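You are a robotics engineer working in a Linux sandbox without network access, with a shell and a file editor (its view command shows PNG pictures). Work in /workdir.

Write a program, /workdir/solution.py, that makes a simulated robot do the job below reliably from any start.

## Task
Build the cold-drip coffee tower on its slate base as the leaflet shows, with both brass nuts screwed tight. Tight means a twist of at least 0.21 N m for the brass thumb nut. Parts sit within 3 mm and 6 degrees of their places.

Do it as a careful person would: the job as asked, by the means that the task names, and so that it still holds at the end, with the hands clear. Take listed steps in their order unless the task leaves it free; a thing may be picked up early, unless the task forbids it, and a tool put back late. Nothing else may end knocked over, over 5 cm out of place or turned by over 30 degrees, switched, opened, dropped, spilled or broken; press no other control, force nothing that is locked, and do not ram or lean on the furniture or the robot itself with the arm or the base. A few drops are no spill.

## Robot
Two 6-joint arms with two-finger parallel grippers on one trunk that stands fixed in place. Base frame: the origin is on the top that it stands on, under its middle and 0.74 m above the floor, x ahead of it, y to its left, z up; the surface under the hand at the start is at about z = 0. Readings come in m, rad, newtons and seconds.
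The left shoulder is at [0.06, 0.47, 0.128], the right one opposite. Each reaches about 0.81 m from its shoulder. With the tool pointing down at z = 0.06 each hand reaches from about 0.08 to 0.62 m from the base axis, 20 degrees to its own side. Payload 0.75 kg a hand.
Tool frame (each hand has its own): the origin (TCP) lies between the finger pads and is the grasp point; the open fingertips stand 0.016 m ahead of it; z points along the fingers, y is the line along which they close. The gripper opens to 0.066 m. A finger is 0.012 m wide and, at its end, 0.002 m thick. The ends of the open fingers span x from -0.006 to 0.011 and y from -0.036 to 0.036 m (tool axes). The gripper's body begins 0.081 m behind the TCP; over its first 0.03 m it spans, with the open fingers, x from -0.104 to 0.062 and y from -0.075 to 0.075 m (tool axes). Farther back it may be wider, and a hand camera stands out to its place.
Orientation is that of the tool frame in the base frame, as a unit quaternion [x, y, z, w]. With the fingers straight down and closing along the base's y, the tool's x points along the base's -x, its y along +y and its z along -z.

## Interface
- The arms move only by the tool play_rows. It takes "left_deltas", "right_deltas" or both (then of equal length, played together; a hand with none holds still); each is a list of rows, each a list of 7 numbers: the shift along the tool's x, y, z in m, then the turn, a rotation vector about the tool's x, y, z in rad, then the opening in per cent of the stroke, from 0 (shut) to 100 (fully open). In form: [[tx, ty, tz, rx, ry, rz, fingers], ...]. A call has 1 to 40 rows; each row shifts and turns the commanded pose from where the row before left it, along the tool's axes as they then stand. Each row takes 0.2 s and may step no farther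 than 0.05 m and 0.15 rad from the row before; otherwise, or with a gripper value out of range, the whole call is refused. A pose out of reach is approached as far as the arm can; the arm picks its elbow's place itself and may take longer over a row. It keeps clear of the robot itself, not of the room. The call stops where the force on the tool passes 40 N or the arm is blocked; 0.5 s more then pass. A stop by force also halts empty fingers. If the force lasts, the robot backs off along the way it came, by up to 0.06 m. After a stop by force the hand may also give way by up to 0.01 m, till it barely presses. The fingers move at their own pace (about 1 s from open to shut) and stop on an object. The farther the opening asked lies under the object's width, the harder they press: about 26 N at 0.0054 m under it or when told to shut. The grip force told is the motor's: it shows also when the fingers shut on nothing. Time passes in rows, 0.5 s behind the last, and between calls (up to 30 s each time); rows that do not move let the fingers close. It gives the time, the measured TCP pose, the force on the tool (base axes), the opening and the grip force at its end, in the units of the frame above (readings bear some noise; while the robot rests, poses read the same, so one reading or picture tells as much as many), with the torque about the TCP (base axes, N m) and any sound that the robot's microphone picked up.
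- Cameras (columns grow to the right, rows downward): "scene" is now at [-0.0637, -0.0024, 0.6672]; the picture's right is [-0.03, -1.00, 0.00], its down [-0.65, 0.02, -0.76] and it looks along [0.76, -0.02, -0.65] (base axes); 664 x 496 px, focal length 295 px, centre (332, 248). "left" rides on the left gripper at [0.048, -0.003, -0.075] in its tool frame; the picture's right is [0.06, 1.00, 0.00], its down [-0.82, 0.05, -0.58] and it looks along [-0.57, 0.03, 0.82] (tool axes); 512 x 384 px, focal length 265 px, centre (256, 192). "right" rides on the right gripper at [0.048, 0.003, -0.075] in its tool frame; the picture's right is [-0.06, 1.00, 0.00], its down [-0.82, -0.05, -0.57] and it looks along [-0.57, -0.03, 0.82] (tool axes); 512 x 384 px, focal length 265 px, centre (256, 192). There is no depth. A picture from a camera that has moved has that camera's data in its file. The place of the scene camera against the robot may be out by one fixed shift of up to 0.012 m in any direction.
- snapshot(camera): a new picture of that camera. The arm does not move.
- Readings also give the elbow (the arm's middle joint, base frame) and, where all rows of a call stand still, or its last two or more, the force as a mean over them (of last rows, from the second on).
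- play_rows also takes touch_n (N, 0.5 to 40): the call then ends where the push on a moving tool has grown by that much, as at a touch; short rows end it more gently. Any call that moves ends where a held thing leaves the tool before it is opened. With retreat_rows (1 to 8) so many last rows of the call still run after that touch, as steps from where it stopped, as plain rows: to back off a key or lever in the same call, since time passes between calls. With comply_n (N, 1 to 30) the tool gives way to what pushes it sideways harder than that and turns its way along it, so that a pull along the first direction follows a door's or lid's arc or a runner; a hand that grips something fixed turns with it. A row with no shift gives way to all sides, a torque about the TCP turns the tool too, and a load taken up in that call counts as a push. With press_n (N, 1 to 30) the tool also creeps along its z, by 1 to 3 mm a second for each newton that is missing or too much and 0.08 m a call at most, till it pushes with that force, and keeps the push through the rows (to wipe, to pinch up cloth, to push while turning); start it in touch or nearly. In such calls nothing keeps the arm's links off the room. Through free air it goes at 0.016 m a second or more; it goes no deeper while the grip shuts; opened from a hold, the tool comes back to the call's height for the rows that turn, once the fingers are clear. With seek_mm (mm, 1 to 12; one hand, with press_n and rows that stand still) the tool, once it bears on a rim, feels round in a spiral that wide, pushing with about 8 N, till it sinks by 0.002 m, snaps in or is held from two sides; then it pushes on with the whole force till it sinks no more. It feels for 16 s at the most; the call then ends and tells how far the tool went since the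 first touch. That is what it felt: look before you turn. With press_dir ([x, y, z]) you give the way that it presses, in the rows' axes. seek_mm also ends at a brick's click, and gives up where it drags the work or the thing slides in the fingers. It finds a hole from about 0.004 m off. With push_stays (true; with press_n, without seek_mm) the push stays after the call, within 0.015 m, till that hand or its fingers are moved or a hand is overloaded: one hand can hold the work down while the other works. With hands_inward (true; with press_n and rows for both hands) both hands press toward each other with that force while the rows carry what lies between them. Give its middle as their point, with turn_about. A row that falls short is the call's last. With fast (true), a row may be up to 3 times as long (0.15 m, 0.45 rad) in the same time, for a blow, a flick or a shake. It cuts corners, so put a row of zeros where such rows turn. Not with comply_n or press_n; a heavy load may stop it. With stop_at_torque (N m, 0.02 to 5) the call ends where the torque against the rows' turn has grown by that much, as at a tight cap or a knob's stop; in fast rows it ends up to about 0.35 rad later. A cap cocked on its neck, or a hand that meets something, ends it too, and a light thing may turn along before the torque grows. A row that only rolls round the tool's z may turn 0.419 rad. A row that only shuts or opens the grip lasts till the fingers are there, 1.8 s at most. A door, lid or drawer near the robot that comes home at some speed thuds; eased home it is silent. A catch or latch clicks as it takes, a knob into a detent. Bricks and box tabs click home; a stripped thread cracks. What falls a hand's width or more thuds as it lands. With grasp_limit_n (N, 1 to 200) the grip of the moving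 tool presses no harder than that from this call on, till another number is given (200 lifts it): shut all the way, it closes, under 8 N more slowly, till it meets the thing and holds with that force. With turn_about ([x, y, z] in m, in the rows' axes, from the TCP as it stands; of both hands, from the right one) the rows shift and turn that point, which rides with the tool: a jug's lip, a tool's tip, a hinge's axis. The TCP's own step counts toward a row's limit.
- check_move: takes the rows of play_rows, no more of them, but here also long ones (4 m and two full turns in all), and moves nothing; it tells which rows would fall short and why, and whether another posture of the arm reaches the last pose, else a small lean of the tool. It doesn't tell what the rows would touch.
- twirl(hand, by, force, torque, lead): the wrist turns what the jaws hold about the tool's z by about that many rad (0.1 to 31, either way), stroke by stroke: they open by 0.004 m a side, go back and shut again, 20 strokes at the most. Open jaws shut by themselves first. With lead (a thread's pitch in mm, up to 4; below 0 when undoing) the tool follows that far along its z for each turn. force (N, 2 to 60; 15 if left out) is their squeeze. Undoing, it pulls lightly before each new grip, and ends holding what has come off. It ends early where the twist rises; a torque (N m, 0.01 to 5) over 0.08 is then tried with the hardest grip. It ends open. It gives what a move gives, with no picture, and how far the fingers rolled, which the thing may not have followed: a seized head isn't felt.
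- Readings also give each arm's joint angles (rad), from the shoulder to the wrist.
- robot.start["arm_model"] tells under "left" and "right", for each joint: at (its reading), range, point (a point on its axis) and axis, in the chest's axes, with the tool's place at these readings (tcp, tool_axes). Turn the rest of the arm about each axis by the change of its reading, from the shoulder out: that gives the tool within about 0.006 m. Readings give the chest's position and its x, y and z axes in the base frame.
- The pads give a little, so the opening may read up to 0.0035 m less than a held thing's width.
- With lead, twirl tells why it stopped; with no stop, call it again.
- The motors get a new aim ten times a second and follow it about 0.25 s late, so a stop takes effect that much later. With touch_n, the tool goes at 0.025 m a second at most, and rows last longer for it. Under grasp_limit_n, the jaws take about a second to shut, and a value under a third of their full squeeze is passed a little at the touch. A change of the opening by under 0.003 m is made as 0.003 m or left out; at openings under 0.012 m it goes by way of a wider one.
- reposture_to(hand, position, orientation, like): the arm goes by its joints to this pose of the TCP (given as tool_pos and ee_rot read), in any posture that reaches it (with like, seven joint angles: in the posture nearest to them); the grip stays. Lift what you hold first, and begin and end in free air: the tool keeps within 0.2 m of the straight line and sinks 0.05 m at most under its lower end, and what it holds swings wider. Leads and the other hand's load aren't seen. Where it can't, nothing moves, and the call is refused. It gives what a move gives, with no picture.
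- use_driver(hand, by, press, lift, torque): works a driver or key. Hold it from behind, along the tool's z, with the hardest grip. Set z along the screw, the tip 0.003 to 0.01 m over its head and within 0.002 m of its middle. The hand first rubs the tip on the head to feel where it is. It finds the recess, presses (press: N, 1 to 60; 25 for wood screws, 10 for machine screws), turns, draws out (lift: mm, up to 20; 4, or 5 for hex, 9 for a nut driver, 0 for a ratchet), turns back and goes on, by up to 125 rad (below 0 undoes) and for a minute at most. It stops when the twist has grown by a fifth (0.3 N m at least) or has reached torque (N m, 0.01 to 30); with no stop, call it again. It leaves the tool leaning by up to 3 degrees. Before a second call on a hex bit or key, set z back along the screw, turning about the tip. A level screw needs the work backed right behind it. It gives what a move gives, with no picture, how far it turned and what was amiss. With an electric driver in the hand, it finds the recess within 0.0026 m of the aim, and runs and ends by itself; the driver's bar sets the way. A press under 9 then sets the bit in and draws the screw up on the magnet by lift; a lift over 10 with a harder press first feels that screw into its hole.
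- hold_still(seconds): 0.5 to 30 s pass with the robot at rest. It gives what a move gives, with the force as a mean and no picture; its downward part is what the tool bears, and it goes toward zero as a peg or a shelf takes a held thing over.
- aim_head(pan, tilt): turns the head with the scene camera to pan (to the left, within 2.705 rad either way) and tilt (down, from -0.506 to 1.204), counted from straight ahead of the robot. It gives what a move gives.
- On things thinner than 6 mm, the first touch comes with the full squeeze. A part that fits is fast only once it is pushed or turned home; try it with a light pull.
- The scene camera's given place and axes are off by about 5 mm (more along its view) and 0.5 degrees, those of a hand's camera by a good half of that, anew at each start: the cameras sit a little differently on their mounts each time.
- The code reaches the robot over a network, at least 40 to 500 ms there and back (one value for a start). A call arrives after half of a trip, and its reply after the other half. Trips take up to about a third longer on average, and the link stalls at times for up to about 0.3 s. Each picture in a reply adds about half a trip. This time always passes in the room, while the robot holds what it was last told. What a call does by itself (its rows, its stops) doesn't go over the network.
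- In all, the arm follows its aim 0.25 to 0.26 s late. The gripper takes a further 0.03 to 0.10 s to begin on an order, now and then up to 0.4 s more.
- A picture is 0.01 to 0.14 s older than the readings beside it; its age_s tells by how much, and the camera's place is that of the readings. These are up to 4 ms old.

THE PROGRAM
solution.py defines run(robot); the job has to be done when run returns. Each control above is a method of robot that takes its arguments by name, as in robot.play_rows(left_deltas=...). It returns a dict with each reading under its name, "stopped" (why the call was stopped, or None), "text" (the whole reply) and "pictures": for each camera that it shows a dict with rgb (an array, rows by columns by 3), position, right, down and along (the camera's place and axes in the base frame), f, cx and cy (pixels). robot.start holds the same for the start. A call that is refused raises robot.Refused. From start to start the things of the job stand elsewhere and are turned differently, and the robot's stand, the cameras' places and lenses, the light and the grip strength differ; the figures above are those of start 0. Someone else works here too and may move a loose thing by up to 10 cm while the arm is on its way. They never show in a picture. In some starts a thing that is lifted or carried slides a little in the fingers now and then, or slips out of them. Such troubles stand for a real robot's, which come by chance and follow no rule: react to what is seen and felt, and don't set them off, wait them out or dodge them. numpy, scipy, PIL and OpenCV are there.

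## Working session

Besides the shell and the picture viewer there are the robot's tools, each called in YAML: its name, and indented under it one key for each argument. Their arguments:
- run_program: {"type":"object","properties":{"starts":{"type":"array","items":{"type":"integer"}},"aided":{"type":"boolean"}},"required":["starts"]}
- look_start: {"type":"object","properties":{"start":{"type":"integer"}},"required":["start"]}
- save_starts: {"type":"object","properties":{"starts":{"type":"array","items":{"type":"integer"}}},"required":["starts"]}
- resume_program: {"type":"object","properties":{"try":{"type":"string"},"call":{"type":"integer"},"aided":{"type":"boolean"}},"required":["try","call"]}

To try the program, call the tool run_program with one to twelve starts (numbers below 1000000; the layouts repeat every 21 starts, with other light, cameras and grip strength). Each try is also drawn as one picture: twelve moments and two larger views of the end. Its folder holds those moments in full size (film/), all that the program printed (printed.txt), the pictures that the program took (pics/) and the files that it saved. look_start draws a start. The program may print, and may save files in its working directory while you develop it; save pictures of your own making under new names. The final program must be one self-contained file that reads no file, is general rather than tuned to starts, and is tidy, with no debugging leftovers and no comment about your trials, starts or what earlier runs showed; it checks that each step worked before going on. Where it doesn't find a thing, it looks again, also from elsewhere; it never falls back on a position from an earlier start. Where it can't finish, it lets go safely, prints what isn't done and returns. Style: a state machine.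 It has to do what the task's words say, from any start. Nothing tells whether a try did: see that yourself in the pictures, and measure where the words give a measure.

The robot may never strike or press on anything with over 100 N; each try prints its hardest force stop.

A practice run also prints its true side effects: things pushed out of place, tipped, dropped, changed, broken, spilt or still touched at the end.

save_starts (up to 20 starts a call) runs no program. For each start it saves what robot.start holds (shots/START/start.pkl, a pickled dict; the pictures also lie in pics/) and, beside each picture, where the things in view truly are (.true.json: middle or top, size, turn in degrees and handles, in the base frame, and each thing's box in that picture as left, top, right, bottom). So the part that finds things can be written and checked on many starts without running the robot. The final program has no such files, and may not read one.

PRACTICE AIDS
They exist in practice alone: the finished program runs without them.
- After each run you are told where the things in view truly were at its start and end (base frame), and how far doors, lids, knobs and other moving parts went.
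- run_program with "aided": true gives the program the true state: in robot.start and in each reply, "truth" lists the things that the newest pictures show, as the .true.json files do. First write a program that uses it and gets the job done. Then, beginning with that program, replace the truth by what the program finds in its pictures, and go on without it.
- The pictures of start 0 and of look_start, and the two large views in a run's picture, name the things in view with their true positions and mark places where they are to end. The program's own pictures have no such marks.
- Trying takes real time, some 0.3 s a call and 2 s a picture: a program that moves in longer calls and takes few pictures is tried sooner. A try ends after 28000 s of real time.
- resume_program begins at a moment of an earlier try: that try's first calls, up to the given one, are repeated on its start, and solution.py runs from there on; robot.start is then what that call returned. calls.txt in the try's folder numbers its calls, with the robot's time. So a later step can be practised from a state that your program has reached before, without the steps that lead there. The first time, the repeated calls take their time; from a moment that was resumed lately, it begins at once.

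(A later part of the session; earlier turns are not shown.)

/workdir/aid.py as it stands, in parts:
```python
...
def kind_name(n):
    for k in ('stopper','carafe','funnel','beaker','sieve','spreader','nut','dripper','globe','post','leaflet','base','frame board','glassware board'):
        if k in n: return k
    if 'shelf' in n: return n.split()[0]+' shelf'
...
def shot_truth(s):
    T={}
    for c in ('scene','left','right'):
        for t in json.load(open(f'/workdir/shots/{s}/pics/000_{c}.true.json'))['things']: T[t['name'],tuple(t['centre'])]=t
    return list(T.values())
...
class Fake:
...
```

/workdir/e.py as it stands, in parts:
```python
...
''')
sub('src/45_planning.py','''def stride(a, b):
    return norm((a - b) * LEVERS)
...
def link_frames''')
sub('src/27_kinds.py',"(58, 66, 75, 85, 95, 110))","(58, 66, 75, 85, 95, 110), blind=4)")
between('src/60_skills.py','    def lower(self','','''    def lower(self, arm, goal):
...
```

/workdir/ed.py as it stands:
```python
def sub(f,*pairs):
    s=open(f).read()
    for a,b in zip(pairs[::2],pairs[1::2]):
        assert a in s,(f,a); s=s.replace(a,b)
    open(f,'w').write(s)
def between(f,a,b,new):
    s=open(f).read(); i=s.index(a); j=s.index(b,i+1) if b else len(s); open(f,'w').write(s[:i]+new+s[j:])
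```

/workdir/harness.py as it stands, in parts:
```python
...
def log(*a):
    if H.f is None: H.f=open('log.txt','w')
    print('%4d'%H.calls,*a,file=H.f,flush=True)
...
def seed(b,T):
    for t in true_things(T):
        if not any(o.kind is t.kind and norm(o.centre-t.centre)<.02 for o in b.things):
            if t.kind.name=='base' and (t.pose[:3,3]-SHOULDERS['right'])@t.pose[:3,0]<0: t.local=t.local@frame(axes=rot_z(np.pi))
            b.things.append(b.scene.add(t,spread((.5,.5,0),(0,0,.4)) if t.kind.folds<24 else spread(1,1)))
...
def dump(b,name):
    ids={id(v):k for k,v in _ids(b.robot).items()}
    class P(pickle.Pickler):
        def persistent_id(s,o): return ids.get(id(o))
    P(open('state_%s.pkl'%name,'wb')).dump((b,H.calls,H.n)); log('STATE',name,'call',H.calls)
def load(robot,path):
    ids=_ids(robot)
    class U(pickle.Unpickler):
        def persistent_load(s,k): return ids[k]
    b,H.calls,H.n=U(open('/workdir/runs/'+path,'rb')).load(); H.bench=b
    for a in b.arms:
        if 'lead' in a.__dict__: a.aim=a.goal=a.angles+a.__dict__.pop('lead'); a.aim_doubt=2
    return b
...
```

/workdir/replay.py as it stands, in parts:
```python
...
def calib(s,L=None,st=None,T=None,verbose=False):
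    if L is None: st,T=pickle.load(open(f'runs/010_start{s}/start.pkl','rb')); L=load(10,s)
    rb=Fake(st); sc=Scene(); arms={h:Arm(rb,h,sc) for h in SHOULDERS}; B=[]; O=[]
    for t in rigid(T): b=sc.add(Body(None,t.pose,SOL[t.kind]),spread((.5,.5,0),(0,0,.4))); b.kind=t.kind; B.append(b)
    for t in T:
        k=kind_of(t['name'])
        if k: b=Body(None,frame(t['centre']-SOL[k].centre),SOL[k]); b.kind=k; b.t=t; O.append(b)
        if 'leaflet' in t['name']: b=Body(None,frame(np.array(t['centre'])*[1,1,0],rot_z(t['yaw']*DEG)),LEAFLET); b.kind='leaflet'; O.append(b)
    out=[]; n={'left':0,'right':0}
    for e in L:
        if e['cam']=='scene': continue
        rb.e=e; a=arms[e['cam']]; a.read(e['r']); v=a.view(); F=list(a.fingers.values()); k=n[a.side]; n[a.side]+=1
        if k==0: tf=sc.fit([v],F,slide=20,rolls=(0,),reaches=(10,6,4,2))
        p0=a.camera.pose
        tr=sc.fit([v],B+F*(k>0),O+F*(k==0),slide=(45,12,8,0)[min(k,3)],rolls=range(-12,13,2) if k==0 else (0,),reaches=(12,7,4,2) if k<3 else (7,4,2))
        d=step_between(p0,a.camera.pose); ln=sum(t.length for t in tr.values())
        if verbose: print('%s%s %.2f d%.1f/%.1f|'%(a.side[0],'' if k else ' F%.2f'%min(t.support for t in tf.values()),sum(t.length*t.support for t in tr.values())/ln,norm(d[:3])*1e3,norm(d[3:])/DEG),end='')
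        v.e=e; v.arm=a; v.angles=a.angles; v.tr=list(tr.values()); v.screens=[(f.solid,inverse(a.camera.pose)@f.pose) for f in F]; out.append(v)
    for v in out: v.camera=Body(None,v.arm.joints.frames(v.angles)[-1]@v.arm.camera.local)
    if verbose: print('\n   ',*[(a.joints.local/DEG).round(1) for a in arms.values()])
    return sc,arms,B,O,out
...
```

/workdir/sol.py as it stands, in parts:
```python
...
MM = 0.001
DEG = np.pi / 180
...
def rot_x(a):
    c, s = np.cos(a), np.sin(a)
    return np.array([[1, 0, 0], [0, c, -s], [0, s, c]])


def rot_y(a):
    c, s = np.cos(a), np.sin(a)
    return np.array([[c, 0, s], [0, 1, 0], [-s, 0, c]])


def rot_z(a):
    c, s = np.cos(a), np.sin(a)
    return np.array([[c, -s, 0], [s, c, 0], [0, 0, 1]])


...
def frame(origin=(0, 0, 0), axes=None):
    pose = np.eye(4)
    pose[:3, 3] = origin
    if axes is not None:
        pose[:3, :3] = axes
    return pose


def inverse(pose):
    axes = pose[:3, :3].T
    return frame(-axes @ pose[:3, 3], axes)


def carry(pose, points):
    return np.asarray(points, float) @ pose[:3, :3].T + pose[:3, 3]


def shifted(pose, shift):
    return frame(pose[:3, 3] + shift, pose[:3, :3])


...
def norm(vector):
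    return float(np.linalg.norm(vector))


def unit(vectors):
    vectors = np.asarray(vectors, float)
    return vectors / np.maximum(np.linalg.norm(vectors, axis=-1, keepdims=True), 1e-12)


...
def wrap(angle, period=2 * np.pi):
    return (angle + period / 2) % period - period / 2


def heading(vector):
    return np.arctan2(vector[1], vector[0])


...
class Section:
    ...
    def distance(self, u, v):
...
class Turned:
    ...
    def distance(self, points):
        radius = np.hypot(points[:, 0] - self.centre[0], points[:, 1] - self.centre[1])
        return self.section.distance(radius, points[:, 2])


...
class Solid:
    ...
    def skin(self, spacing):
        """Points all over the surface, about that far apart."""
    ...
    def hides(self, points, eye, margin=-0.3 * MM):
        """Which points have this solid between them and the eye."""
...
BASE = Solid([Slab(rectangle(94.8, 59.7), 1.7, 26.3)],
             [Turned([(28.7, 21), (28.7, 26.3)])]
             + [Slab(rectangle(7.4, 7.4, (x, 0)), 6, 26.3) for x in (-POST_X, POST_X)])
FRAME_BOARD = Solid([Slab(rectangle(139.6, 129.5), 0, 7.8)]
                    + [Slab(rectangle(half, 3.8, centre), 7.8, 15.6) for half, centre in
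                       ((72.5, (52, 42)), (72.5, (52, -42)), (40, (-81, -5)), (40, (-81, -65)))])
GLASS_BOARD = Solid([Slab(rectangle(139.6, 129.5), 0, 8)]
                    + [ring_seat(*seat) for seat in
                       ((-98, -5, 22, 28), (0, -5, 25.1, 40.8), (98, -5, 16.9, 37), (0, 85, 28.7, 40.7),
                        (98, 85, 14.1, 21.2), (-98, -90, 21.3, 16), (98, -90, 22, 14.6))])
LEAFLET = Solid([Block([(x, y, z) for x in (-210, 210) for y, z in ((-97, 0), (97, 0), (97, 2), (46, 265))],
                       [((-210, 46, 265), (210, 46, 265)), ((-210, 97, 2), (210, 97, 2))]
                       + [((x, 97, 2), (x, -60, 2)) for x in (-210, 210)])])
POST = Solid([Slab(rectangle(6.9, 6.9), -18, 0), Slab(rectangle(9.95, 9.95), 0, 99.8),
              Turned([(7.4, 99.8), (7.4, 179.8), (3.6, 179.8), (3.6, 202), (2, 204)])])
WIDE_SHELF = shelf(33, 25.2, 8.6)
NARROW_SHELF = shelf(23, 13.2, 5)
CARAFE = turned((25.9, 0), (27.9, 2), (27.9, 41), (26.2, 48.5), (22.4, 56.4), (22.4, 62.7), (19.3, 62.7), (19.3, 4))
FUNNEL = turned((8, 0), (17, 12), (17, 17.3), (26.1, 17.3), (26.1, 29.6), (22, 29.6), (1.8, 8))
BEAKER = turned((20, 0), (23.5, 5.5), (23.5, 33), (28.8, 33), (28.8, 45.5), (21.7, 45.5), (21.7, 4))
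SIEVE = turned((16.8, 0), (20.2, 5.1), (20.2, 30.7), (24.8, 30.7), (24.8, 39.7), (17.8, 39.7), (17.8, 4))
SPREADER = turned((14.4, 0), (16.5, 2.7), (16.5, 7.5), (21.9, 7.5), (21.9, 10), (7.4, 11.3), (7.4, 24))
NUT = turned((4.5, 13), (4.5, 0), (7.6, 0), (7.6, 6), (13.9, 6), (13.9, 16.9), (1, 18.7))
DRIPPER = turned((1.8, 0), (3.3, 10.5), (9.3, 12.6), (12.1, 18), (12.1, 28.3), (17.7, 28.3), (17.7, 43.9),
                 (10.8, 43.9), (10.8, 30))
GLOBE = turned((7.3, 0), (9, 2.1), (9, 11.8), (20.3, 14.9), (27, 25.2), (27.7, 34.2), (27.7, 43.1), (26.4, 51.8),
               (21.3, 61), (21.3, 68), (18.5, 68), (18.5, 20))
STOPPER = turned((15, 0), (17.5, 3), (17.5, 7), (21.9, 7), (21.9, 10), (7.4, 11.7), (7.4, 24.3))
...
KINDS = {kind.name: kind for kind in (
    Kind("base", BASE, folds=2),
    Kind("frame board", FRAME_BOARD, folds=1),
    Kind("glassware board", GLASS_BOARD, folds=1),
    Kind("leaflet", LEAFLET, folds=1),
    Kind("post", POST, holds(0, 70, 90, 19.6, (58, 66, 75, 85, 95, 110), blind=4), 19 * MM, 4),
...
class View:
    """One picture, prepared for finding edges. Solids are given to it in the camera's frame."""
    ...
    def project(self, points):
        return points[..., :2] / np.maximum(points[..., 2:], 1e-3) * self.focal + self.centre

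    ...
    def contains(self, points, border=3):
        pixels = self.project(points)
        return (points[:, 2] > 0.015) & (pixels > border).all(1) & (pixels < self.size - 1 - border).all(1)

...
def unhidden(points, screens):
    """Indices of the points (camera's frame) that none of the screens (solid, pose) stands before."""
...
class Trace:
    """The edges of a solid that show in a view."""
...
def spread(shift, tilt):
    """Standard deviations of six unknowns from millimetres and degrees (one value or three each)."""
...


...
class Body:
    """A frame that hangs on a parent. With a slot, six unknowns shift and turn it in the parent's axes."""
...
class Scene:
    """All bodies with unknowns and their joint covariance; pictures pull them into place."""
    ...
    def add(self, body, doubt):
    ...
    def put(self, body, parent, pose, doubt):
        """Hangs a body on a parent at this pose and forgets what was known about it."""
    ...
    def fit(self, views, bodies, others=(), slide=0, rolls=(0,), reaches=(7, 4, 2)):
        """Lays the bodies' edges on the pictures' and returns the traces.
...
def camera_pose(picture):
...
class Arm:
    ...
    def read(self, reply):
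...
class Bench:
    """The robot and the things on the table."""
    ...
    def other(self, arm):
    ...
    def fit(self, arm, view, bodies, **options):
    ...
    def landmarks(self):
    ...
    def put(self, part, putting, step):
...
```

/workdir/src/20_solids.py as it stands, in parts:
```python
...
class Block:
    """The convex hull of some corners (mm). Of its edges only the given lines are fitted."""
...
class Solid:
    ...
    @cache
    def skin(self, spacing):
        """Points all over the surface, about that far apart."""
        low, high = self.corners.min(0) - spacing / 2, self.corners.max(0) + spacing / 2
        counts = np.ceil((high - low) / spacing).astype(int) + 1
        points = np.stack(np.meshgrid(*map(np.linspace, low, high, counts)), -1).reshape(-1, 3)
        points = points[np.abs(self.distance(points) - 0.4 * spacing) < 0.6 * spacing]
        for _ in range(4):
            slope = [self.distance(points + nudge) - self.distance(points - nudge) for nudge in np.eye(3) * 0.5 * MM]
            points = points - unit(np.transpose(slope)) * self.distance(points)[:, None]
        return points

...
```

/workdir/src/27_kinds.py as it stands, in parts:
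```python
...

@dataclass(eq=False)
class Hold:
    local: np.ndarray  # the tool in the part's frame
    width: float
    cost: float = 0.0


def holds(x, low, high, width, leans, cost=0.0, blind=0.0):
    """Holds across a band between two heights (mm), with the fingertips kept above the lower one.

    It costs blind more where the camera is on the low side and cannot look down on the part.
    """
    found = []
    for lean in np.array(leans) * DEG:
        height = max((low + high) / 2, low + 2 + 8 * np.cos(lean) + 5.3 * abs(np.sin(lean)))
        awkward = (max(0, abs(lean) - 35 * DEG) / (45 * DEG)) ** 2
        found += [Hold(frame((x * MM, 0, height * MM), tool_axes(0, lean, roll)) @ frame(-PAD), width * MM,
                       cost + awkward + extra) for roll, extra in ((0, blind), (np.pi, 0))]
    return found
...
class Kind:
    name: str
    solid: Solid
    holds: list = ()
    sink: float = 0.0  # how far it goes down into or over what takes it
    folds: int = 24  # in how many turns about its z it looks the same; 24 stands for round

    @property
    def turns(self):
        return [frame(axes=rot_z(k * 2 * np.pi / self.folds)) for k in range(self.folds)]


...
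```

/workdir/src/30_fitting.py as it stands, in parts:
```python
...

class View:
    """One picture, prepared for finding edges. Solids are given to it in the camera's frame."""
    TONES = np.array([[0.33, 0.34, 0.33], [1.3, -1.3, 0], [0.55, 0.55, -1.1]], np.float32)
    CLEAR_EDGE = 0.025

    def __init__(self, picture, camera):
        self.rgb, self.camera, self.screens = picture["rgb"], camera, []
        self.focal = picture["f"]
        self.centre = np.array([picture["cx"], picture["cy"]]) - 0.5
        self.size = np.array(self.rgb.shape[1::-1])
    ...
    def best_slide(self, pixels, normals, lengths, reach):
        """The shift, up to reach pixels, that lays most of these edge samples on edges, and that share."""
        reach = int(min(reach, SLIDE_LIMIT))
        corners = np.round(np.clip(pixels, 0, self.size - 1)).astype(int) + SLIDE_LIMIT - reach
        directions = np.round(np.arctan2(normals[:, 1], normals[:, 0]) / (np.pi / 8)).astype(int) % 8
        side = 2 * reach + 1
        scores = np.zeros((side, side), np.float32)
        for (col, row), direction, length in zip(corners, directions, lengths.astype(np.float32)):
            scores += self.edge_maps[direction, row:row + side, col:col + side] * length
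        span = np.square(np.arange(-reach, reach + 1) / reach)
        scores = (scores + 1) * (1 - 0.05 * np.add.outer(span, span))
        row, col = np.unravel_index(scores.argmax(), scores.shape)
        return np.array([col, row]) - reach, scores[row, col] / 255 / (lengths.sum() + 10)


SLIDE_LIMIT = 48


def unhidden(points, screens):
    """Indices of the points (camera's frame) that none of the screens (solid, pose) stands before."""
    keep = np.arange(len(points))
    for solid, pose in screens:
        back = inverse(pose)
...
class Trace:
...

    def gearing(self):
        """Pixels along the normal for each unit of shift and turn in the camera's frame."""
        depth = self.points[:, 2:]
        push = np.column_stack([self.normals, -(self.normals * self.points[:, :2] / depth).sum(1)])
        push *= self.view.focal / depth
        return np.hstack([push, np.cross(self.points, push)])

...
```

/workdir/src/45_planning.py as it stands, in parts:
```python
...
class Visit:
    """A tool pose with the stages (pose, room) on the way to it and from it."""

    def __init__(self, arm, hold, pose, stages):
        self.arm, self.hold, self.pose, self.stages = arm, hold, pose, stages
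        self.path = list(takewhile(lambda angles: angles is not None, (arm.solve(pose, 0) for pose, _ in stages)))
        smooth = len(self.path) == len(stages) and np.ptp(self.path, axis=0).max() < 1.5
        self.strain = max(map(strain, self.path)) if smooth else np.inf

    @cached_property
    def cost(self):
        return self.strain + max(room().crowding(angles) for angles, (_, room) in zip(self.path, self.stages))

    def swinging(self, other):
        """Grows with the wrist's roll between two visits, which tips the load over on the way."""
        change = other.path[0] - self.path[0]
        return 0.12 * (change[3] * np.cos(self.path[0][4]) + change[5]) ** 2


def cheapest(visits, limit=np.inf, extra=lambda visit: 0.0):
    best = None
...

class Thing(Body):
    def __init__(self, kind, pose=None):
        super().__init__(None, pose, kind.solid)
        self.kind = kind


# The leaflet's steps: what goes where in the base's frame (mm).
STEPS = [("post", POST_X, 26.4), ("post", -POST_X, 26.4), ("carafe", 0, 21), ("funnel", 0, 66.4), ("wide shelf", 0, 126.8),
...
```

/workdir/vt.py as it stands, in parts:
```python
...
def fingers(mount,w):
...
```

View /workdir/v/a.png

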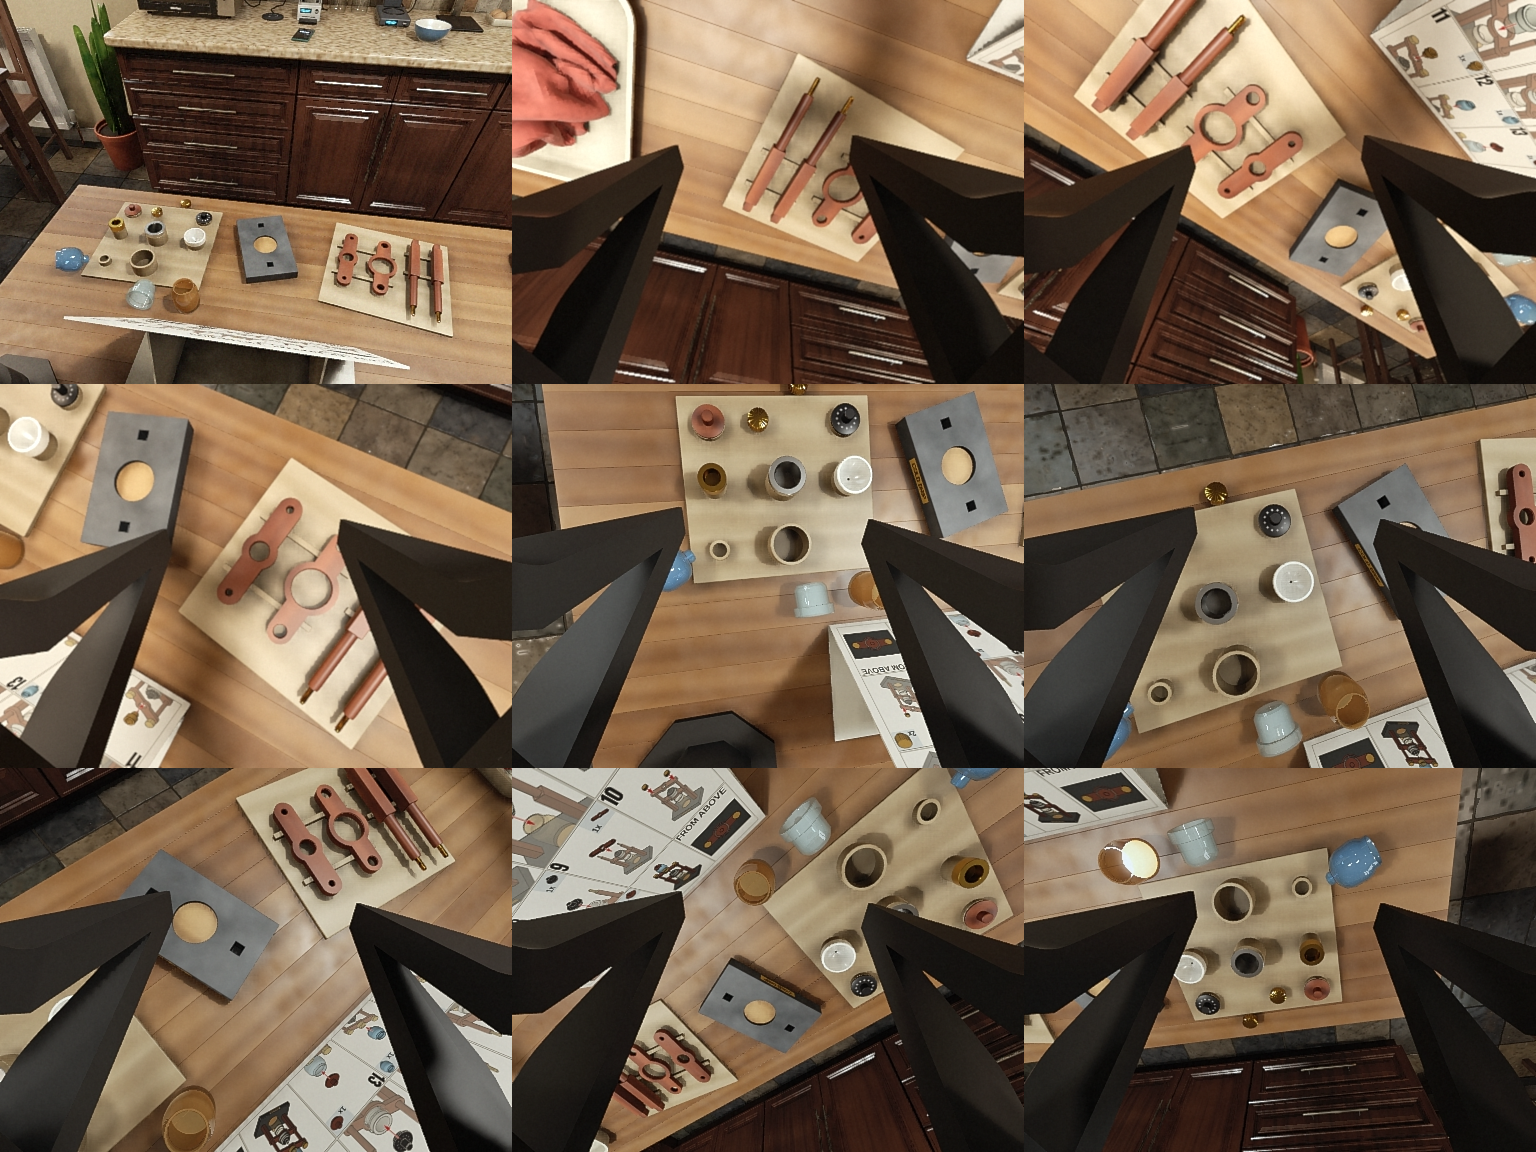

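```bash
cd /workdir && cat > col.py <<'E'
# colour statistics from run 010 with truth-seeded calibration
from aid import *
import harness,sys
from harness import seed
import sol
def tones(rgb):
    l=np.log(cv2.GaussianBlur(rgb.astype(np.float32),(0,0),.7)+10); return np.dstack([l[...,0]-l[...,1],l[...,2]-l[...,1],l[...,1]])
out=[]
for s in (1,2,3,4,5,7,8,9,11,12,17,18):
    st,T=pickle.load(open(f'runs/010_start{s}/start.pkl','rb')); L=pickle.load(open(f'runs/010_start{s}/log.pkl','rb'))
    b=Bench(Fake(st)); seed(b,[t for t in T if t.get('tilt',0)<20 or 'post' in t['name']]); n={'left':0,'right':0}
    for e in L[1:9]+L[:1]+L[9:]:
        if e['cam']=='scene':
            cam=b.scene.add(Body(None,camera_pose(e['pic'])),spread(10,.6)); v=View(e['pic'],cam); fg=[]
            b.scene.fit([v],b.landmarks(),[t for t in b.things if t not in b.landmarks()],slide=14)
        else:
            a=b.arms[e['cam']=='right']; a.read(e['r']); b.scene.put(a.tool,a.joints,a.joints.pose,spread(.35,.08)); v=View(e['pic'],a.camera); c=n[a.side]; n[a.side]+=1; fg=list(a.fingers.values())
            b.scene.fit([v],fg,[],slide=20*(c==0),reaches=(10,6,4,2))
            b.scene.fit([v],b.landmarks(),fg+[t for t in b.things if t not in b.landmarks()],slide=(45,12,8)[min(c,2)],rolls=(0,) if c else range(-12,13,2),reaches=(12,7,4,2))
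        f=tones(v.rgb); back=inverse(v.camera.pose); scr=[(t.solid,back@t.pose) for t in b.things+fg]; rec={}
        def samp(P,sc):
            P=carry(back,P); P=P[v.contains(P)]; P=P[unhidden(P,sc)]; px=np.round(v.project(P)).astype(int); return f[px[:,1],px[:,0]]
        g=np.stack(np.meshgrid(np.arange(.2,.62,.015),np.arange(-.45,.42,.015),[0.]),-1).reshape(-1,3); rec['table']=samp(g,scr)
        for t,own in zip(b.things,scr):
            if t.kind.name=='leaflet': continue
            P=t.solid.skin(.01 if t.solid.radius>.112 else .004); eye=inverse(own[1])[:3,3]; P=P[~t.solid.hides(P,eye)]
            deep=t.solid.distance(P-unit(eye-P)*.002)<-.0006
            rec[t.kind.name]=np.vstack([rec.get(t.kind.name,np.zeros((0,3))),samp(carry(t.pose,P[deep]),[x for x in scr if x is not own])])
        out.append((s,e['cam'],e['tag'],rec))
pickle.dump(out,open('col.pkl','wb'))
E
export OMP_NUM_THREADS=1; time python3 col.py; python3 - <<'E'
import pickle,numpy as np
np.set_printoptions(precision=2,suppress=True,linewidth=200)
O=pickle.load(open('/workdir/col.pkl','rb'))
for s in (1,2,3,5,7,12,17):
    for c in ('scene','left','right'):
        m=np.array([np.median(r['table'],0) for ss,cc,t,r in O if ss==s and cc==c and len(r['table'])>40]); print(s,c,m.mean(0),m.std(0),end=' | ')
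    print()
for k in O[5][3]:
    m=np.array([np.median(r[k],0)-np.median(r['table'],0) for *_,r in O if len(r.get(k,[]))>25 and len(r['table'])>40])
    a=np.vstack([r[k]-np.median(r['table'],0) for *_,r in O if len(r.get(k,[]))>25 and len(r['table'])>40])
    print('%-16s'%k,len(m),m.mean(0),m.std(0),'pixel',np.percentile(a,16,0),np.percentile(a,84,0))
E
```

```text
1 scene [ 0.27 -0.3   4.92] [0. 0. 0.] | 1 left [ 0.17 -0.23  4.84] [0.03 0.04 0.05] | 1 right [ 0.25 -0.3   4.94] [0.   0.   0.02] | 
2 scene [ 0.26 -0.31  4.87] [0. 0. 0.] | 2 left [ 0.27 -0.31  4.73] [0.02 0.02 0.06] | 2 right [ 0.28 -0.33  4.85] [0.01 0.01 0.02] | 
3 scene [ 0.28 -0.31  4.89] [0. 0. 0.] | 3 left [ 0.24 -0.24  4.78] [0.02 0.03 0.07] | 3 right [ 0.22 -0.26  4.89] [0.01 0.03 0.01] | 
5 scene [ 0.23 -0.31  5.01] [0. 0. 0.] | 5 left [ 0.21 -0.26  4.86] [0.03 0.05 0.05] | 5 right [ 0.27 -0.35  5.01] [0.02 0.02 0.04] | 
7 scene [ 0.3  -0.29  4.85] [0. 0. 0.] | 7 left [ 0.27 -0.27  4.65] [0.02 0.03 0.06] | 7 right [ 0.28 -0.28  4.89] [0.   0.01 0.02] | 
12 scene [ 0.17 -0.24  4.92] [0. 0. 0.] | 12 left [ 0.2  -0.21  4.93] [0.03 0.04 0.09] | 12 right [ 0.25 -0.28  4.88] [0.01 0.01 0.03] | 
17 scene [ 0.26 -0.31  4.99] [0. 0. 0.] | 17 left [ 0.26 -0.27  4.81] [0.03 0.03 0.09] | 17 right [ 0.28 -0.3   4.81] [0.01 0.01 0.05] | 
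table            117 [0. 0. 0.] [0. 0. 0.] pixel [-0.06 -0.07 -0.23] [0.06 0.08 0.17]
base             96 [-0.23  0.27 -0.09] [0.03 0.03 0.2 ] pixel [-0.25  0.13 -0.65] [-0.1   0.3   0.08]
post             73 [ 0.21  0.03 -0.38] [0.05 0.04 0.21] pixel [ 0.1  -0.07 -1.06] [ 0.33  0.09 -0.09]
wide shelf       80 [ 0.17  0.06 -0.24] [0.09 0.06 0.27] pixel [ 0.1  -0.05 -0.92] [ 0.32  0.1  -0.02]
narrow shelf     86 [ 0.17  0.06 -0.22] [0.07 0.05 0.19] pixel [ 0.1   0.   -0.76] [ 0.26  0.12 -0.04]
carafe           78 [ 0.13 -0.29 -0.29] [0.05 0.07 0.15] pixel [ 0.06 -0.4  -0.49] [ 0.2  -0.18 -0.13]
funnel           83 [-0.21  0.21  0.46] [0.03 0.04 0.08] pixel [-0.24  0.15  0.32] [-0.17  0.25  0.57]
beaker           54 [-0.25  0.2   0.19] [0.04 0.05 0.11] pixel [-0.29  0.15 -0.03] [-0.21  0.25  0.33]
sieve            73 [-0.13  0.13 -0.28] [0.06 0.08 0.26] pixel [-0.2   0.01 -1.07] [-0.04  0.22  0.14]
spreader         70 [-0.17  0.21 -0.66] [0.03 0.04 0.19] pixel [-0.21  0.12 -1.08] [-0.11  0.26 -0.21]
dripper          36 [ 0.11 -0.46 -0.54] [0.08 0.12 0.24] pixel [-0.   -0.63 -1.19] [ 0.24 -0.21 -0.17]
globe            47 [-0.45  0.4  -0.16] [0.04 0.05 0.1 ] pixel [-0.52  0.32 -0.33] [-0.35  0.48 -0.01]
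stopper          63 [ 0.2   0.01 -0.4 ] [0.09 0.08 0.14] pixel [ 0.06 -0.09 -0.73] [ 0.34  0.11 -0.16]
nut              73 [ 0.05 -0.39 -0.32] [0.08 0.17 0.27] pixel [-0.09 -0.64 -0.74] [ 0.17 -0.08  0.22]
frame board      89 [-0.14  0.1   0.32] [0.03 0.04 0.09] pixel [-0.17  0.04 -0.18] [-0.07  0.15  0.44]
glassware board  103 [-0.11  0.05  0.19] [0.03 0.05 0.11] pixel [-0.15 -0.04 -0.22] [-0.04  0.11  0.33]
real	1m0.361s
user	0m59.948s
sys	0m0.159s
```

```bash
cd /workdir && export OMP_NUM_THREADS=1; python3 - <<'E'
from aid import *
import time
L=pickle.load(open(f'runs/010_start5/log.pkl','rb')); v=View(L[4]['pic'],None)
for n in ('nut','beaker','globe','post','leaflet','base'):
    t=time.time()
    for k in range(20): tr=Trace(v,KINDS[n].solid,frame((0,0,.33),rot_x(k*.15)))
    print(n,(time.time()-t)/20*1e3,len(tr.edges),len(KINDS[n].solid.edges))
t=time.time(); v.edge_maps; print(time.time()-t)
for s in range(20):
    print(s,[(kind_name(t['name']),t['tilt'],[int(c*1e3) for c in t['centre']]) for t in shot_truth(s) if t.get('tilt',0)>8 and 'post' not in t['name']],[(t['name'][:7],t['yaw'],[int(c*1e3) for c in t['centre'][:2]]) for t in shot_truth(s) if 'leaflet' in t['name'] or 'board' in t['name']])
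E
```

```text
nut 0.6879448890686035 78 1344
beaker 1.2521624565124512 250 2304
globe 1.2307286262512207 230 3072
post 2.489030361175537 341 2324
leaflet 0.7371902465820312 0 770
base 3.295731544494629 518 876
0.061018943786621094
0 [] [('coffee ', 86.0, [197, -36])]
1 [] [('coffee ', 92.0, [217, -26])]
2 [('carafe', 12, [361, 94, 36]), ('nut', 90, [576, 323, 14])] [('coffee ', 75.0, [157, -136])]
3 [('globe', 90, [453, 329, 35])] [('coffee ', 99.0, [242, -61])]
4 [('dripper', 90, [468, 319, 25])] [('coffee ', 90.0, [200, 6])]
5 [('beaker', 79, [323, 293, 26]), ('globe', 70, [389, 484, 27])] [('coffee ', 89.0, [174, 56])]
6 [] [('coffee ', 103.0, [198, -54])]
7 [('dripper', 61, [547, 432, 13])] [('coffee ', 86.0, [223, 55])]
8 [('spreader', 26, [610, 183, 18]), ('globe', 70, [389, 431, 28])] [('coffee ', 93.0, [171, 6])]
9 [] [('coffee ', 95.0, [196, -18])]
10 [('carafe', 11, [349, 262, 36])] [('coffee ', 94.0, [217, -39])]
11 [('carafe', 16, [341, 237, 38]), ('beaker', 79, [287, 335, 27]), ('nut', 90, [601, 454, 14])] [('coffee ', 96.0, [195, 43])]
12 [('sieve', 17, [656, 467, 24]), ('dripper', 180, [504, 524, 22])] [('coffee ', 88.0, [196, 70])]
13 [] [('coffee ', 97.0, [239, -2])]
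14 [('carafe', 16, [348, 226, 37]), ('dripper', 90, [527, 465, 25])] [('coffee ', 90.0, [193, 29])]
15 [('globe', 68, [305, 449, 28])] [('tower g', 103.0, [431, 316])]
16 [('spreader', 22, [686, 153, 17]), ('dripper', 90, [579, 308, 25])] [('coffee ', 87.0, [238, -51])]
17 [('spreader', 23, [645, 184, 17]), ('dripper', 90, [546, 341, 25])] [('coffee ', 84.0, [203, -96])]
18 [('nut', 88, [646, 194, 14])] [('coffee ', 93.0, [197, -91]), ('tower f', 98.0, [533, -324])]
19 [('spreader', 26, [609, 102, 18])] [('coffee ', 92.0, [184, -22])]
```

```bash
cd /workdir && cat > src/38_finding.py <<'E'
# ---------------------------------------------------------------- finding things

def lattice(*ranges):
    return np.stack(np.meshgrid(*ranges, indexing="ij"), -1).reshape(-1, len(ranges))


def directions(count):
    """Turns that point z evenly all round, the first straight up and the last straight down."""
    return [rot_z(2.4 * k) @ rot_y(np.arccos(up)) for k, up in enumerate(np.linspace(1, -1, count))]


class Thing(Body):
    def __init__(self, kind, pose=None):
        super().__init__(None, pose, kind.solid)
        self.kind = kind

    def gap(self, other):
        return other.solid.distance(carry(inverse(other.pose) @ self.pose, self.solid.skin(5 * MM))).min()

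    def overlaps(self, other):
        return min(a.solid.hull.distance(carry(inverse(a.pose), [b.centre]))[0]
                   for a, b in ((self, other), (other, self))) < 0


def support(traces):
    return sum(trace.support * trace.length for trace in traces) / (sum(trace.length for trace in traces) + 20)


class Search:
    """Finds things in views whose cameras are known: colour proposes spots and edges settle the pose."""
    CELL = 5 * MM
    XS, YS = np.arange(0.1, 0.8, CELL), np.arange(-0.66, 0.66, CELL)
    NEAR = np.arange(-9, 10, 3) * MM

    def __init__(self, views, known):
        self.views, self.known = views, list(known)
        self.backs = {view: inverse(view.camera.pose) for view in views}
        self.layers = {}

    def screens(self, view):
        return view.screens + [(body.solid, self.backs[view] @ body.pose) for body in self.known]

    def layer(self, height):
        """For each colour, a map of how well the views agree on it at that height."""
        if height not in self.layers:
            grid = lattice(self.XS, self.YS, [height])
            votes, counts = np.zeros((len(grid), len(PALETTE))), np.zeros((len(grid), 1))
            for view in self.views:
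                points = carry(self.backs[view], grid)
                seen = np.flatnonzero(view.contains(points))
                seen = seen[unhidden(points[seen], self.screens(view))]
                cols, rows = np.round(view.project(points[seen])).astype(int).T
                votes[seen] += np.sqrt(view.tints[rows, cols])
                counts[seen] += 1
            maps = np.square(votes / (counts + 0.3)).T.reshape(-1, len(self.XS), len(self.YS))
            self.layers[height] = dict(zip(PALETTE, maps.astype(np.float32)))
        return self.layers[height]

    def footprint(self, solid, yaw):
        """A filter that is positive under the solid and negative in a band round it."""
        half = int(solid.radius / self.CELL) + 5
        corners = ((solid.corners - solid.centre) @ rot_z(yaw).T)[:, 1::-1] / self.CELL + half
        inner = np.zeros((2 * half + 1,) * 2, np.float32)
        cv2.fillConvexPoly(inner, cv2.convexHull(np.round(corners * 16).astype(np.int32)), 1, shift=4)
        band = cv2.dilate(inner, np.ones((5, 5))) - inner
        return inner / inner.sum() - band / band.sum()

    def spots(self, kind, count):
        """The places (contrast, centre, yaw) where the kind's colour stands out most in its shape."""
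        heights = np.arange(12, 73, 12) * MM if kind.holds else [kind.solid.centre[2]]
        yaws = [0.0] if kind.round else np.arange(0, np.pi, 3 * DEG)
        filters = [self.footprint(kind.solid, yaw) for yaw in yaws]
        scores = np.array([[cv2.filter2D(self.layer(height)[kind.colour], -1, shape, borderType=cv2.BORDER_CONSTANT)
                            for shape in filters] for height in heights])
        for _ in range(count):
            level, turned_by, x, y = np.unravel_index(scores.argmax(), scores.shape)
            yield scores.max(), np.array([self.XS[x], self.YS[y], heights[level]]), yaws[turned_by]
            taken = np.zeros(scores.shape[2:], np.uint8)
            taken[x, y] = 1
            scores *= cv2.dilate(taken, (filters[turned_by] > 0).astype(np.uint8)) == 0

    def best_offset(self, views, solid, pose, offsets):
        """The share of edges that is met at the best of these offsets from a pose, and the pose there."""
        met, length = np.zeros(len(offsets)), 30.0
        for view, screens in views.items():
            trace = Trace(view, solid, self.backs[view] @ pose, screens)
            met += trace.met_at(offsets @ self.backs[view][:3, :3].T)
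            length += trace.length
        return met.max() / length, shifted(pose, offsets[met.argmax()])

    def settle(self, kind, centre, attitudes, offsets):
        """The support and the thing for the pose near a centre that the edges bear out best."""
        views = {}
        rim = centre + np.array(directions(30))[:, :, 2] * kind.solid.radius * 0.8
        for view in sorted(self.views, key=lambda view: norm(carry(self.backs[view], centre))):
            points = carry(self.backs[view], rim)
            points = points[view.contains(points)]
            screens = [screen for screen in self.screens(view) if len(unhidden(points, [screen])) < len(points)]
            if len(unhidden(points, screens)) > 6 and len(views) < 4:
                views[view] = screens
        tries = [self.best_offset(views, kind.solid, frame(centre, axes) @ frame(-kind.solid.centre), offsets)
                 for axes in attitudes]
        found = []
        for _, pose in sorted(tries, key=lambda pair: -pair[0])[:4]:
            scene, thing = Scene(), Thing(kind, frame(-kind.solid.centre))
            doubt = spread(3, 10 if kind.round else 3) if kind.holds else spread((4, 4, 0), (0, 0, 2))
            thing.parent = scene.add(Body(None, pose @ frame(kind.solid.centre)), doubt)
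            traces = scene.fit(self.views, [thing], self.known, reaches=(5, 3, 2))
            found.append((support(traces.values()), Thing(kind, thing.pose)))
        return max(found, key=lambda pair: pair[0])

    def candidates(self, kind, count):
        offsets = lattice(self.NEAR, self.NEAR, self.NEAR if kind.holds else [0])
        for contrast, centre, yaw in takewhile(lambda spot: spot[0] > 0.02, self.spots(kind, count + 2)):
            attitudes = directions(100) if kind.round else [
                rot_z(yaw + more * DEG + flip) @ kind.rest for more in range(-6, 7, 2) for flip in (0, np.pi)]
            share, thing = self.settle(kind, centre, attitudes, offsets)
            yield share, contrast, thing

    def leaflet(self):
        offsets = lattice(np.arange(-90, 91, 5), np.arange(-200, 201, 5), [0]) * MM
        attitudes = [rot_z(yaw * DEG) for yaw in np.arange(60, 121, 1.5)]
        return self.settle(KINDS["leaflet"], LEAFLET.centre + (0.2, 0, 0), attitudes, offsets)


E
python3 - <<'E'
from ed import *
sub('src/45_planning.py','''class Thing(Body):
    def __init__(self, kind, pose=None):
        super().__init__(None, pose, kind.solid)
        self.kind = kind


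''','')
sub('src/20_solids.py','''    @cache
    def skin(self''','''    @cached_property
    def hull(self):
        return Block(self.corners / MM)

    @cache
    def skin(self''')
sub('src/30_fitting.py','''class View:
''','''# Colours as log(red / green), log(blue / green) and log(green): their means and standard deviations.
PALETTE = {"table": ((0.25, -0.28, 4.82), (0.07, 0.08, 0.28)), "birch": ((0.13, -0.21, 5.05), (0.05, 0.07, 0.25)),
           "shade": ((0.2, -0.3, 4.1), (0.08, 0.12, 0.5)), "slate": ((0.03, -0.03, 4.6), (0.05, 0.06, 0.35)),
           "cherry": ((0.45, -0.24, 4.55), (0.09, 0.07, 0.35)), "amber": ((0.38, -0.57, 4.56), (0.08, 0.11, 0.22)),
           "china": ((0.03, -0.07, 5.32), (0.045, 0.055, 0.13)), "glass": ((-0.01, -0.08, 5.0), (0.05, 0.06, 0.18)),
           "steel": ((0.07, -0.09, 4.5), (0.06, 0.08, 0.5)), "black": ((0.06, -0.05, 4.1), (0.06, 0.07, 0.4)),
           "brass": ((0.32, -0.7, 4.4), (0.12, 0.2, 0.55)), "blue": ((-0.2, 0.12, 4.7), (0.09, 0.08, 0.22))}


class View:
''','''    @cached_property
    def edge_maps(self):''','''    @cached_property
    def tints(self):
        """For each pixel, how likely each colour of the palette is beside the likeliest."""
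        red, green, blue = np.log(cv2.GaussianBlur(self.rgb.astype(np.float32), (0, 0), 0.7) + 10).transpose(2, 0, 1)
        shades = np.dstack([red - green, blue - green, green])
        odds = np.dstack([(1 + np.square((shades - mean) / doubt).sum(2) / 8) ** -5.5 / np.prod(doubt)
                          for mean, doubt in np.float32(list(PALETTE.values()))])
        return cv2.GaussianBlur(odds / np.maximum(odds.max(2, keepdims=True), 1), (0, 0), 1.5)

    @cached_property
    def edge_maps(self):''','''        directions = np.round(np.arctan2(normals[:, 1], normals[:, 0]) / (np.pi / 8)).astype(int) % 8
''','','zip(corners, directions, lengths','zip(corners, eighths(normals), lengths','''SLIDE_LIMIT = 48

''','''SLIDE_LIMIT = 48


def eighths(normals):
    return np.round(np.arctan2(normals[:, 1], normals[:, 0]) / (np.pi / 8)).astype(int) % 8

''','''    def gearing(self):
        """Pixels along''','''    def met_at(self, shifts):
        """For each shift in the camera's frame, about how much of the traced length then lies on edges."""
        every = len(self.points) // 80 + 1
        pixels = self.view.project(np.float32(self.points[::every]) + np.float32(shifts[:, None]))
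        cols, rows = (np.clip(pixels, -1, self.view.size) + SLIDE_LIMIT + 0.5).astype(int).transpose(2, 0, 1)
        return self.view.edge_maps[eighths(self.normals[::every]), rows, cols] @ self.lengths[::every] * every / 255

    def gearing(self):
        """Pixels along''')
between('src/27_kinds.py','''@dataclass(eq=False)
class Kind:''','''    @property
    def turns''','''@dataclass(eq=False)
class Kind:
    name: str
    solid: Solid
    colour: str
    holds: list = ()
    sink: float = 0.0  # how far it goes down into or over what takes it
    folds: int = 24  # in how many turns about its z it looks the same; 24 stands for round

    @property
    def round(self):
        return self.folds == 24

    @property
    def rest(self):
        return rot_y(np.pi / 2) if self.name == "post" else np.eye(3)

''')
s=open('src/27_kinds.py').read()
for k,c in dict(BASE='slate',FRAME_BOARD='birch',GLASS_BOARD='birch',LEAFLET='china',POST='cherry',WIDE_SHELF='cherry',NARROW_SHELF='cherry',CARAFE='amber',FUNNEL='china',BEAKER='glass',SIEVE='steel',SPREADER='black',NUT='brass',DRIPPER='brass',GLOBE='blue',STOPPER='cherry').items():
    s=s.replace('", %s, '%k,'", %s, "%s", '%(k,c))
open('src/27_kinds.py','w').write(s)
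sub('src/38_finding.py','def footprint(self, solid, yaw)','def footprint(self, solid, axes)','@ rot_z(yaw).T)','@ axes.T)','self.footprint(kind.solid, yaw)','self.footprint(kind.solid, rot_z(yaw) @ kind.rest)')
E
cat ed.py; sed -n 30,52p src/27_kinds.py
cat > f1.py <<'E'
# offline: fixtures from the scene camera
from aid import *
import sys,time
np.set_printoptions(precision=0,suppress=True,linewidth=200)
def err(th,T):
    c=[t for t in T if kind_name(t['name'])==th.kind.name]
    if not c: return '?'
    t=min(c,key=lambda t:norm(t['centre']-th.centre)); return '%s %.0f'%((th.centre-t['centre'])[:2]*1e3,wrap(heading(th.pose[:,0])-t['yaw']*DEG)/DEG)
if 'L' in sys.argv:
  for s in range(20):
    p=pickle.load(open(f'shots/{s}/start.pkl','rb'))['pictures']['scene']; sh,th=Search([View(p,Body(None,camera_pose(p)))],[]).leaflet(); print(s,'%.2f'%sh,err(th,shot_truth(s)),end=' | ')
  print()
for s in (1,2,3,4,5,7,8,9,11,12,17,18):
    st,T=pickle.load(open(f'runs/010_start{s}/start.pkl','rb')); L=pickle.load(open(f'runs/010_start{s}/log.pkl','rb')); p=L[0]['pic']; t0=time.time()
    v=View(p,Body(None,camera_pose(p))); sh,lf=Search([v],[]).leaflet(); print(s,'leaflet %.2f'%sh,err(lf,T))
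    S=Search([v],[lf])
    for n in ('base','frame board','glassware board'):
        print('   ',n[:5],*['%.2f %.2f %s |'%(a,c,err(t,T)) for a,c,t in S.candidates(KINDS[n],1)],end='')
    print('%.1f s'%(time.time()-t0))
E
python3 build.py; export OMP_NUM_THREADS=1; python3 f1.py L
```

```text
def sub(f,*pairs):
    s=open(f).read()
    for a,b in zip(pairs[::2],pairs[1::2]):
        assert a in s,(f,a); s=s.replace(a,b)
    open(f,'w').write(s)
def between(f,a,b,new):
    s=open(f).read(); i=s.index(a); j=s.index(b,i+1) if b else len(s); open(f,'w').write(s[:i]+new+s[j:])

@dataclass(eq=False)
class Kind:
    name: str
    solid: Solid
    colour: str
    holds: list = ()
    sink: float = 0.0  # how far it goes down into or over what takes it
    folds: int = 24  # in how many turns about its z it looks the same; 24 stands for round

    @property
    def round(self):
        return self.folds == 24

    @property
    def rest(self):
        return rot_y(np.pi / 2) if self.name == "post" else np.eye(3)

    @property
    def turns(self):
        return [frame(axes=rot_z(k * 2 * np.pi / self.folds)) for k in range(self.folds)]


0 0.65 [-0. -4.] -0 | 1 0.86 [8. 1.] -0 | 2 0.68 [-3. -9.] -1 | 3 0.74 [ 4. -4.] 0 | 4 0.63 [8. 4.] -0 | 5 0.70 [-7. 24.] -1 | 6 0.71 [-8.  3.] 0 | 7 0.58 [-7. -0.] 2 | 8 0.69 [5. 8.] -0 | 9 0.62 [ 2. 13.] -0 | 10 0.72 [-10.  -6.] 0 | 11 0.86 [ 5. -3.] 0 | 12 0.68 [-0.  5.] -1 | 13 0.81 [-12.  -8.] 0 | 14 0.61 [-6.  6.] 1 | 15 0.63 ? | 16 0.60 [-1.  6.] -0 | 17 0.61 [ 6. 26.] -0 | 18 0.63 [2. 1.] -1 | 19 0.76 [-1. -8.] 0 | 
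1 leaflet 0.78 [7. 1.] -0
    base 0.77 0.35 [18. -4.] -0 | 0.36 0.17 [-21.  72.] 0 | 0.14 0.17 [-392. -446.] 136 |    frame 0.44 0.29 [  9. 591.] -102 | 0.45 0.25 [25.  2.] -90 | 0.14 0.24 [-330.  -69.] -26 |    glass 0.41 0.28 [19. -9.] 90 | 0.39 0.25 [  20. -601.] -77 | 0.12 0.24 [-329. -659.] 61 |3.0 s
2 leaflet 0.76 [2. 1.] -1
    base 0.86 0.34 [ 7. -8.] 180 | 0.36 0.15 [ 3. 79.] 176 | 0.30 0.15 [  19. -122.] -177 |    frame 0.40 0.30 [134. 569.] -98 | 0.48 0.20 [12. -1.] -91 | 0.34 0.17 [223. 744.] 174 |    glass 0.40 0.29 [ 11. -17.] 89 | 0.27 0.20 [-211. -590.] -1 | 0.45 0.18 [ -99. -589.] -82 |3.2 s
3 leaflet 0.76 [  1. -10.] 1
    base 0.79 0.36 [17. -0.] 1 | 0.35 0.19 [111. -35.] -1 | 0.17 0.17 [-464. -476.] -90 |    frame 0.35 0.24 [-63. 628.] -105 | 0.17 0.24 [-334. -102.] -12 | 0.48 0.22 [24.  7.] -89 |    glass 0.65 0.25 [13.  3.] 0 | 0.13 0.23 [-269. -667.] -179 | 0.38 0.22 [  85. -572.] -74 |3.1 s
4 leaflet 0.64 [7. 4.] -0
    base 0.81 0.35 [21. -4.] -0 | 0.38 0.16 [ 79. 102.] 173 | 0.18 0.15 [-444. -430.] -131 |    frame 0.46 0.28 [29.  3.] -91 | 0.34 0.24 [157. 730.] -179 | 0.43 0.24 [ 75. 548.] 91 |    glass 0.36 0.28 [ -14. -552.] 81 | 0.35 0.24 [103. 175.] 173 | 0.43 0.23 [ 25. -12.] 90 |2.8 s
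5 leaflet 0.71 [-8.  9.] -1
    base 0.87 0.31 [-7.  9.] -0 | 0.34 0.17 [106.  42.] 0 | 0.30 0.11 [-87. -13.] 179 |    frame 0.33 0.31 [ 79. 745.] 8 | 0.38 0.28 [  9. 565.] -81 | 0.13 0.25 [-254.  -46.] 24 |    glass 0.25 0.31 [ 57. 180.] 179 | 0.28 0.27 [-17. -17.] -100 | 0.11 0.24 [-287. -620.] 10 |3.1 s
7 leaflet 0.59 [-4.  5.] 0
    base 0.82 0.40 [-1.  1.] 1 | 0.35 0.17 [-82.  22.] 2 | 0.32 0.15 [ 91. -24.] 1 |    frame 0.40 0.33 [ 21. 559.] -2 | 0.42 0.27 [16. 12.] -89 | 0.12 0.22 [-328.  -11.] -24 |    glass 0.63 0.33 [-3. -4.] 1 | 0.45 0.27 [ -17. -562.] 4 | 0.11 0.21 [-342. -584.] 156 |3.1 s
8 leaflet 0.61 [5. 5.] -0
    base 0.84 0.38 [4. 1.] 180 | 0.33 0.16 [-68. -33.] 2 | 0.30 0.16 [111.  49.] -1 |    frame 0.50 0.27 [-11. 565.] -5 | 0.44 0.25 [11. 13.] -91 | 0.14 0.16 [-318. -128.] -140 |    glass 0.66 0.29 [6. 2.] -1 | 0.46 0.25 [  22. -561.] -175 | 0.14 0.15 [-294. -666.] 53 |3.0 s
9 leaflet 0.70 [-1. 18.] -0
    base 0.23 0.21 [-196.  664.] 179 | 0.80 0.17 [6. 2.] -180 | 0.18 0.13 [-360.  473.] -93 |    frame 0.28 0.31 [-221.  757.] -171 | 0.34 0.29 [  4. 786.] 11 | 0.11 0.26 [-194. -181.] 72 |    glass 0.21 0.31 [-199.  152.] 0 | 0.29 0.29 [ 58. 190.] 177 | 0.14 0.25 [-204. -756.] -178 |3.0 s
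11 leaflet 0.85 [5. 2.] 0
    base 0.77 0.21 [18.  7.] 180 | 0.13 0.15 [-436. -602.] 97 | 0.32 0.14 [113. -21.] -0 |    frame 0.36 0.30 [-53. 600.] -95 | 0.11 0.29 [-357. -156.] 51 | 0.23 0.24 [-36. 780.] -105 |    glass 0.39 0.29 [23. -1.] 92 | 0.11 0.29 [-272. -727.] -123 | 0.28 0.25 [ 42. 144.] -87 |2.9 s
12 leaflet 0.68 ?
    base 0.83 0.28 [5. 4.] -1 | 0.15 0.16 [-373. -464.] 7 | 0.20 0.15 [-361.  408.] 156 |    frame 0.28 0.30 [-149.  740.] -89 | 0.35 0.26 [118. 728.] -0 | 0.16 0.24 [-262.  -99.] 1 |    glass 0.22 0.30 [-231.  188.] -89 | 0.30 0.25 [ 73. 179.] 0 | 0.16 0.24 [-247. -777.] -2 |3.0 s
17 leaflet 0.61 [ 5. 26.] -0
    base 0.69 0.32 [21. 11.] -0 | 0.27 0.17 [-50.  42.] -179 | 0.19 0.17 [-428. -498.] -76 |    frame 0.43 0.32 [  2. 598.] -89 | 0.41 0.26 [ 62. 790.] 0 | 0.51 0.25 [16. 15.] -90 |    glass 0.44 0.32 [25.  6.] 90 | 0.36 0.26 [ 87. 200.] -1 | 0.42 0.25 [  40. -576.] -91 |2.8 s
18 leaflet 0.74 [ 3. -4.] -1
    base 0.32 0.31 [-175.  668.] -158 | 0.81 0.29 [12.  1.] 0 | 0.31 0.16 [-59.  26.] 1 |    frame 0.45 0.30 [-32. 558.] 84 | 0.36 0.29 [ 31. 744.] -6 | 0.22 0.22 [-101. -152.] -16 |    glass 0.30 0.29 [ 67. 181.] 0 | 0.32 0.29 [ 14. -14.] 86 | 0.17 0.22 [ -92. -719.] -9 |2.9 s
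```

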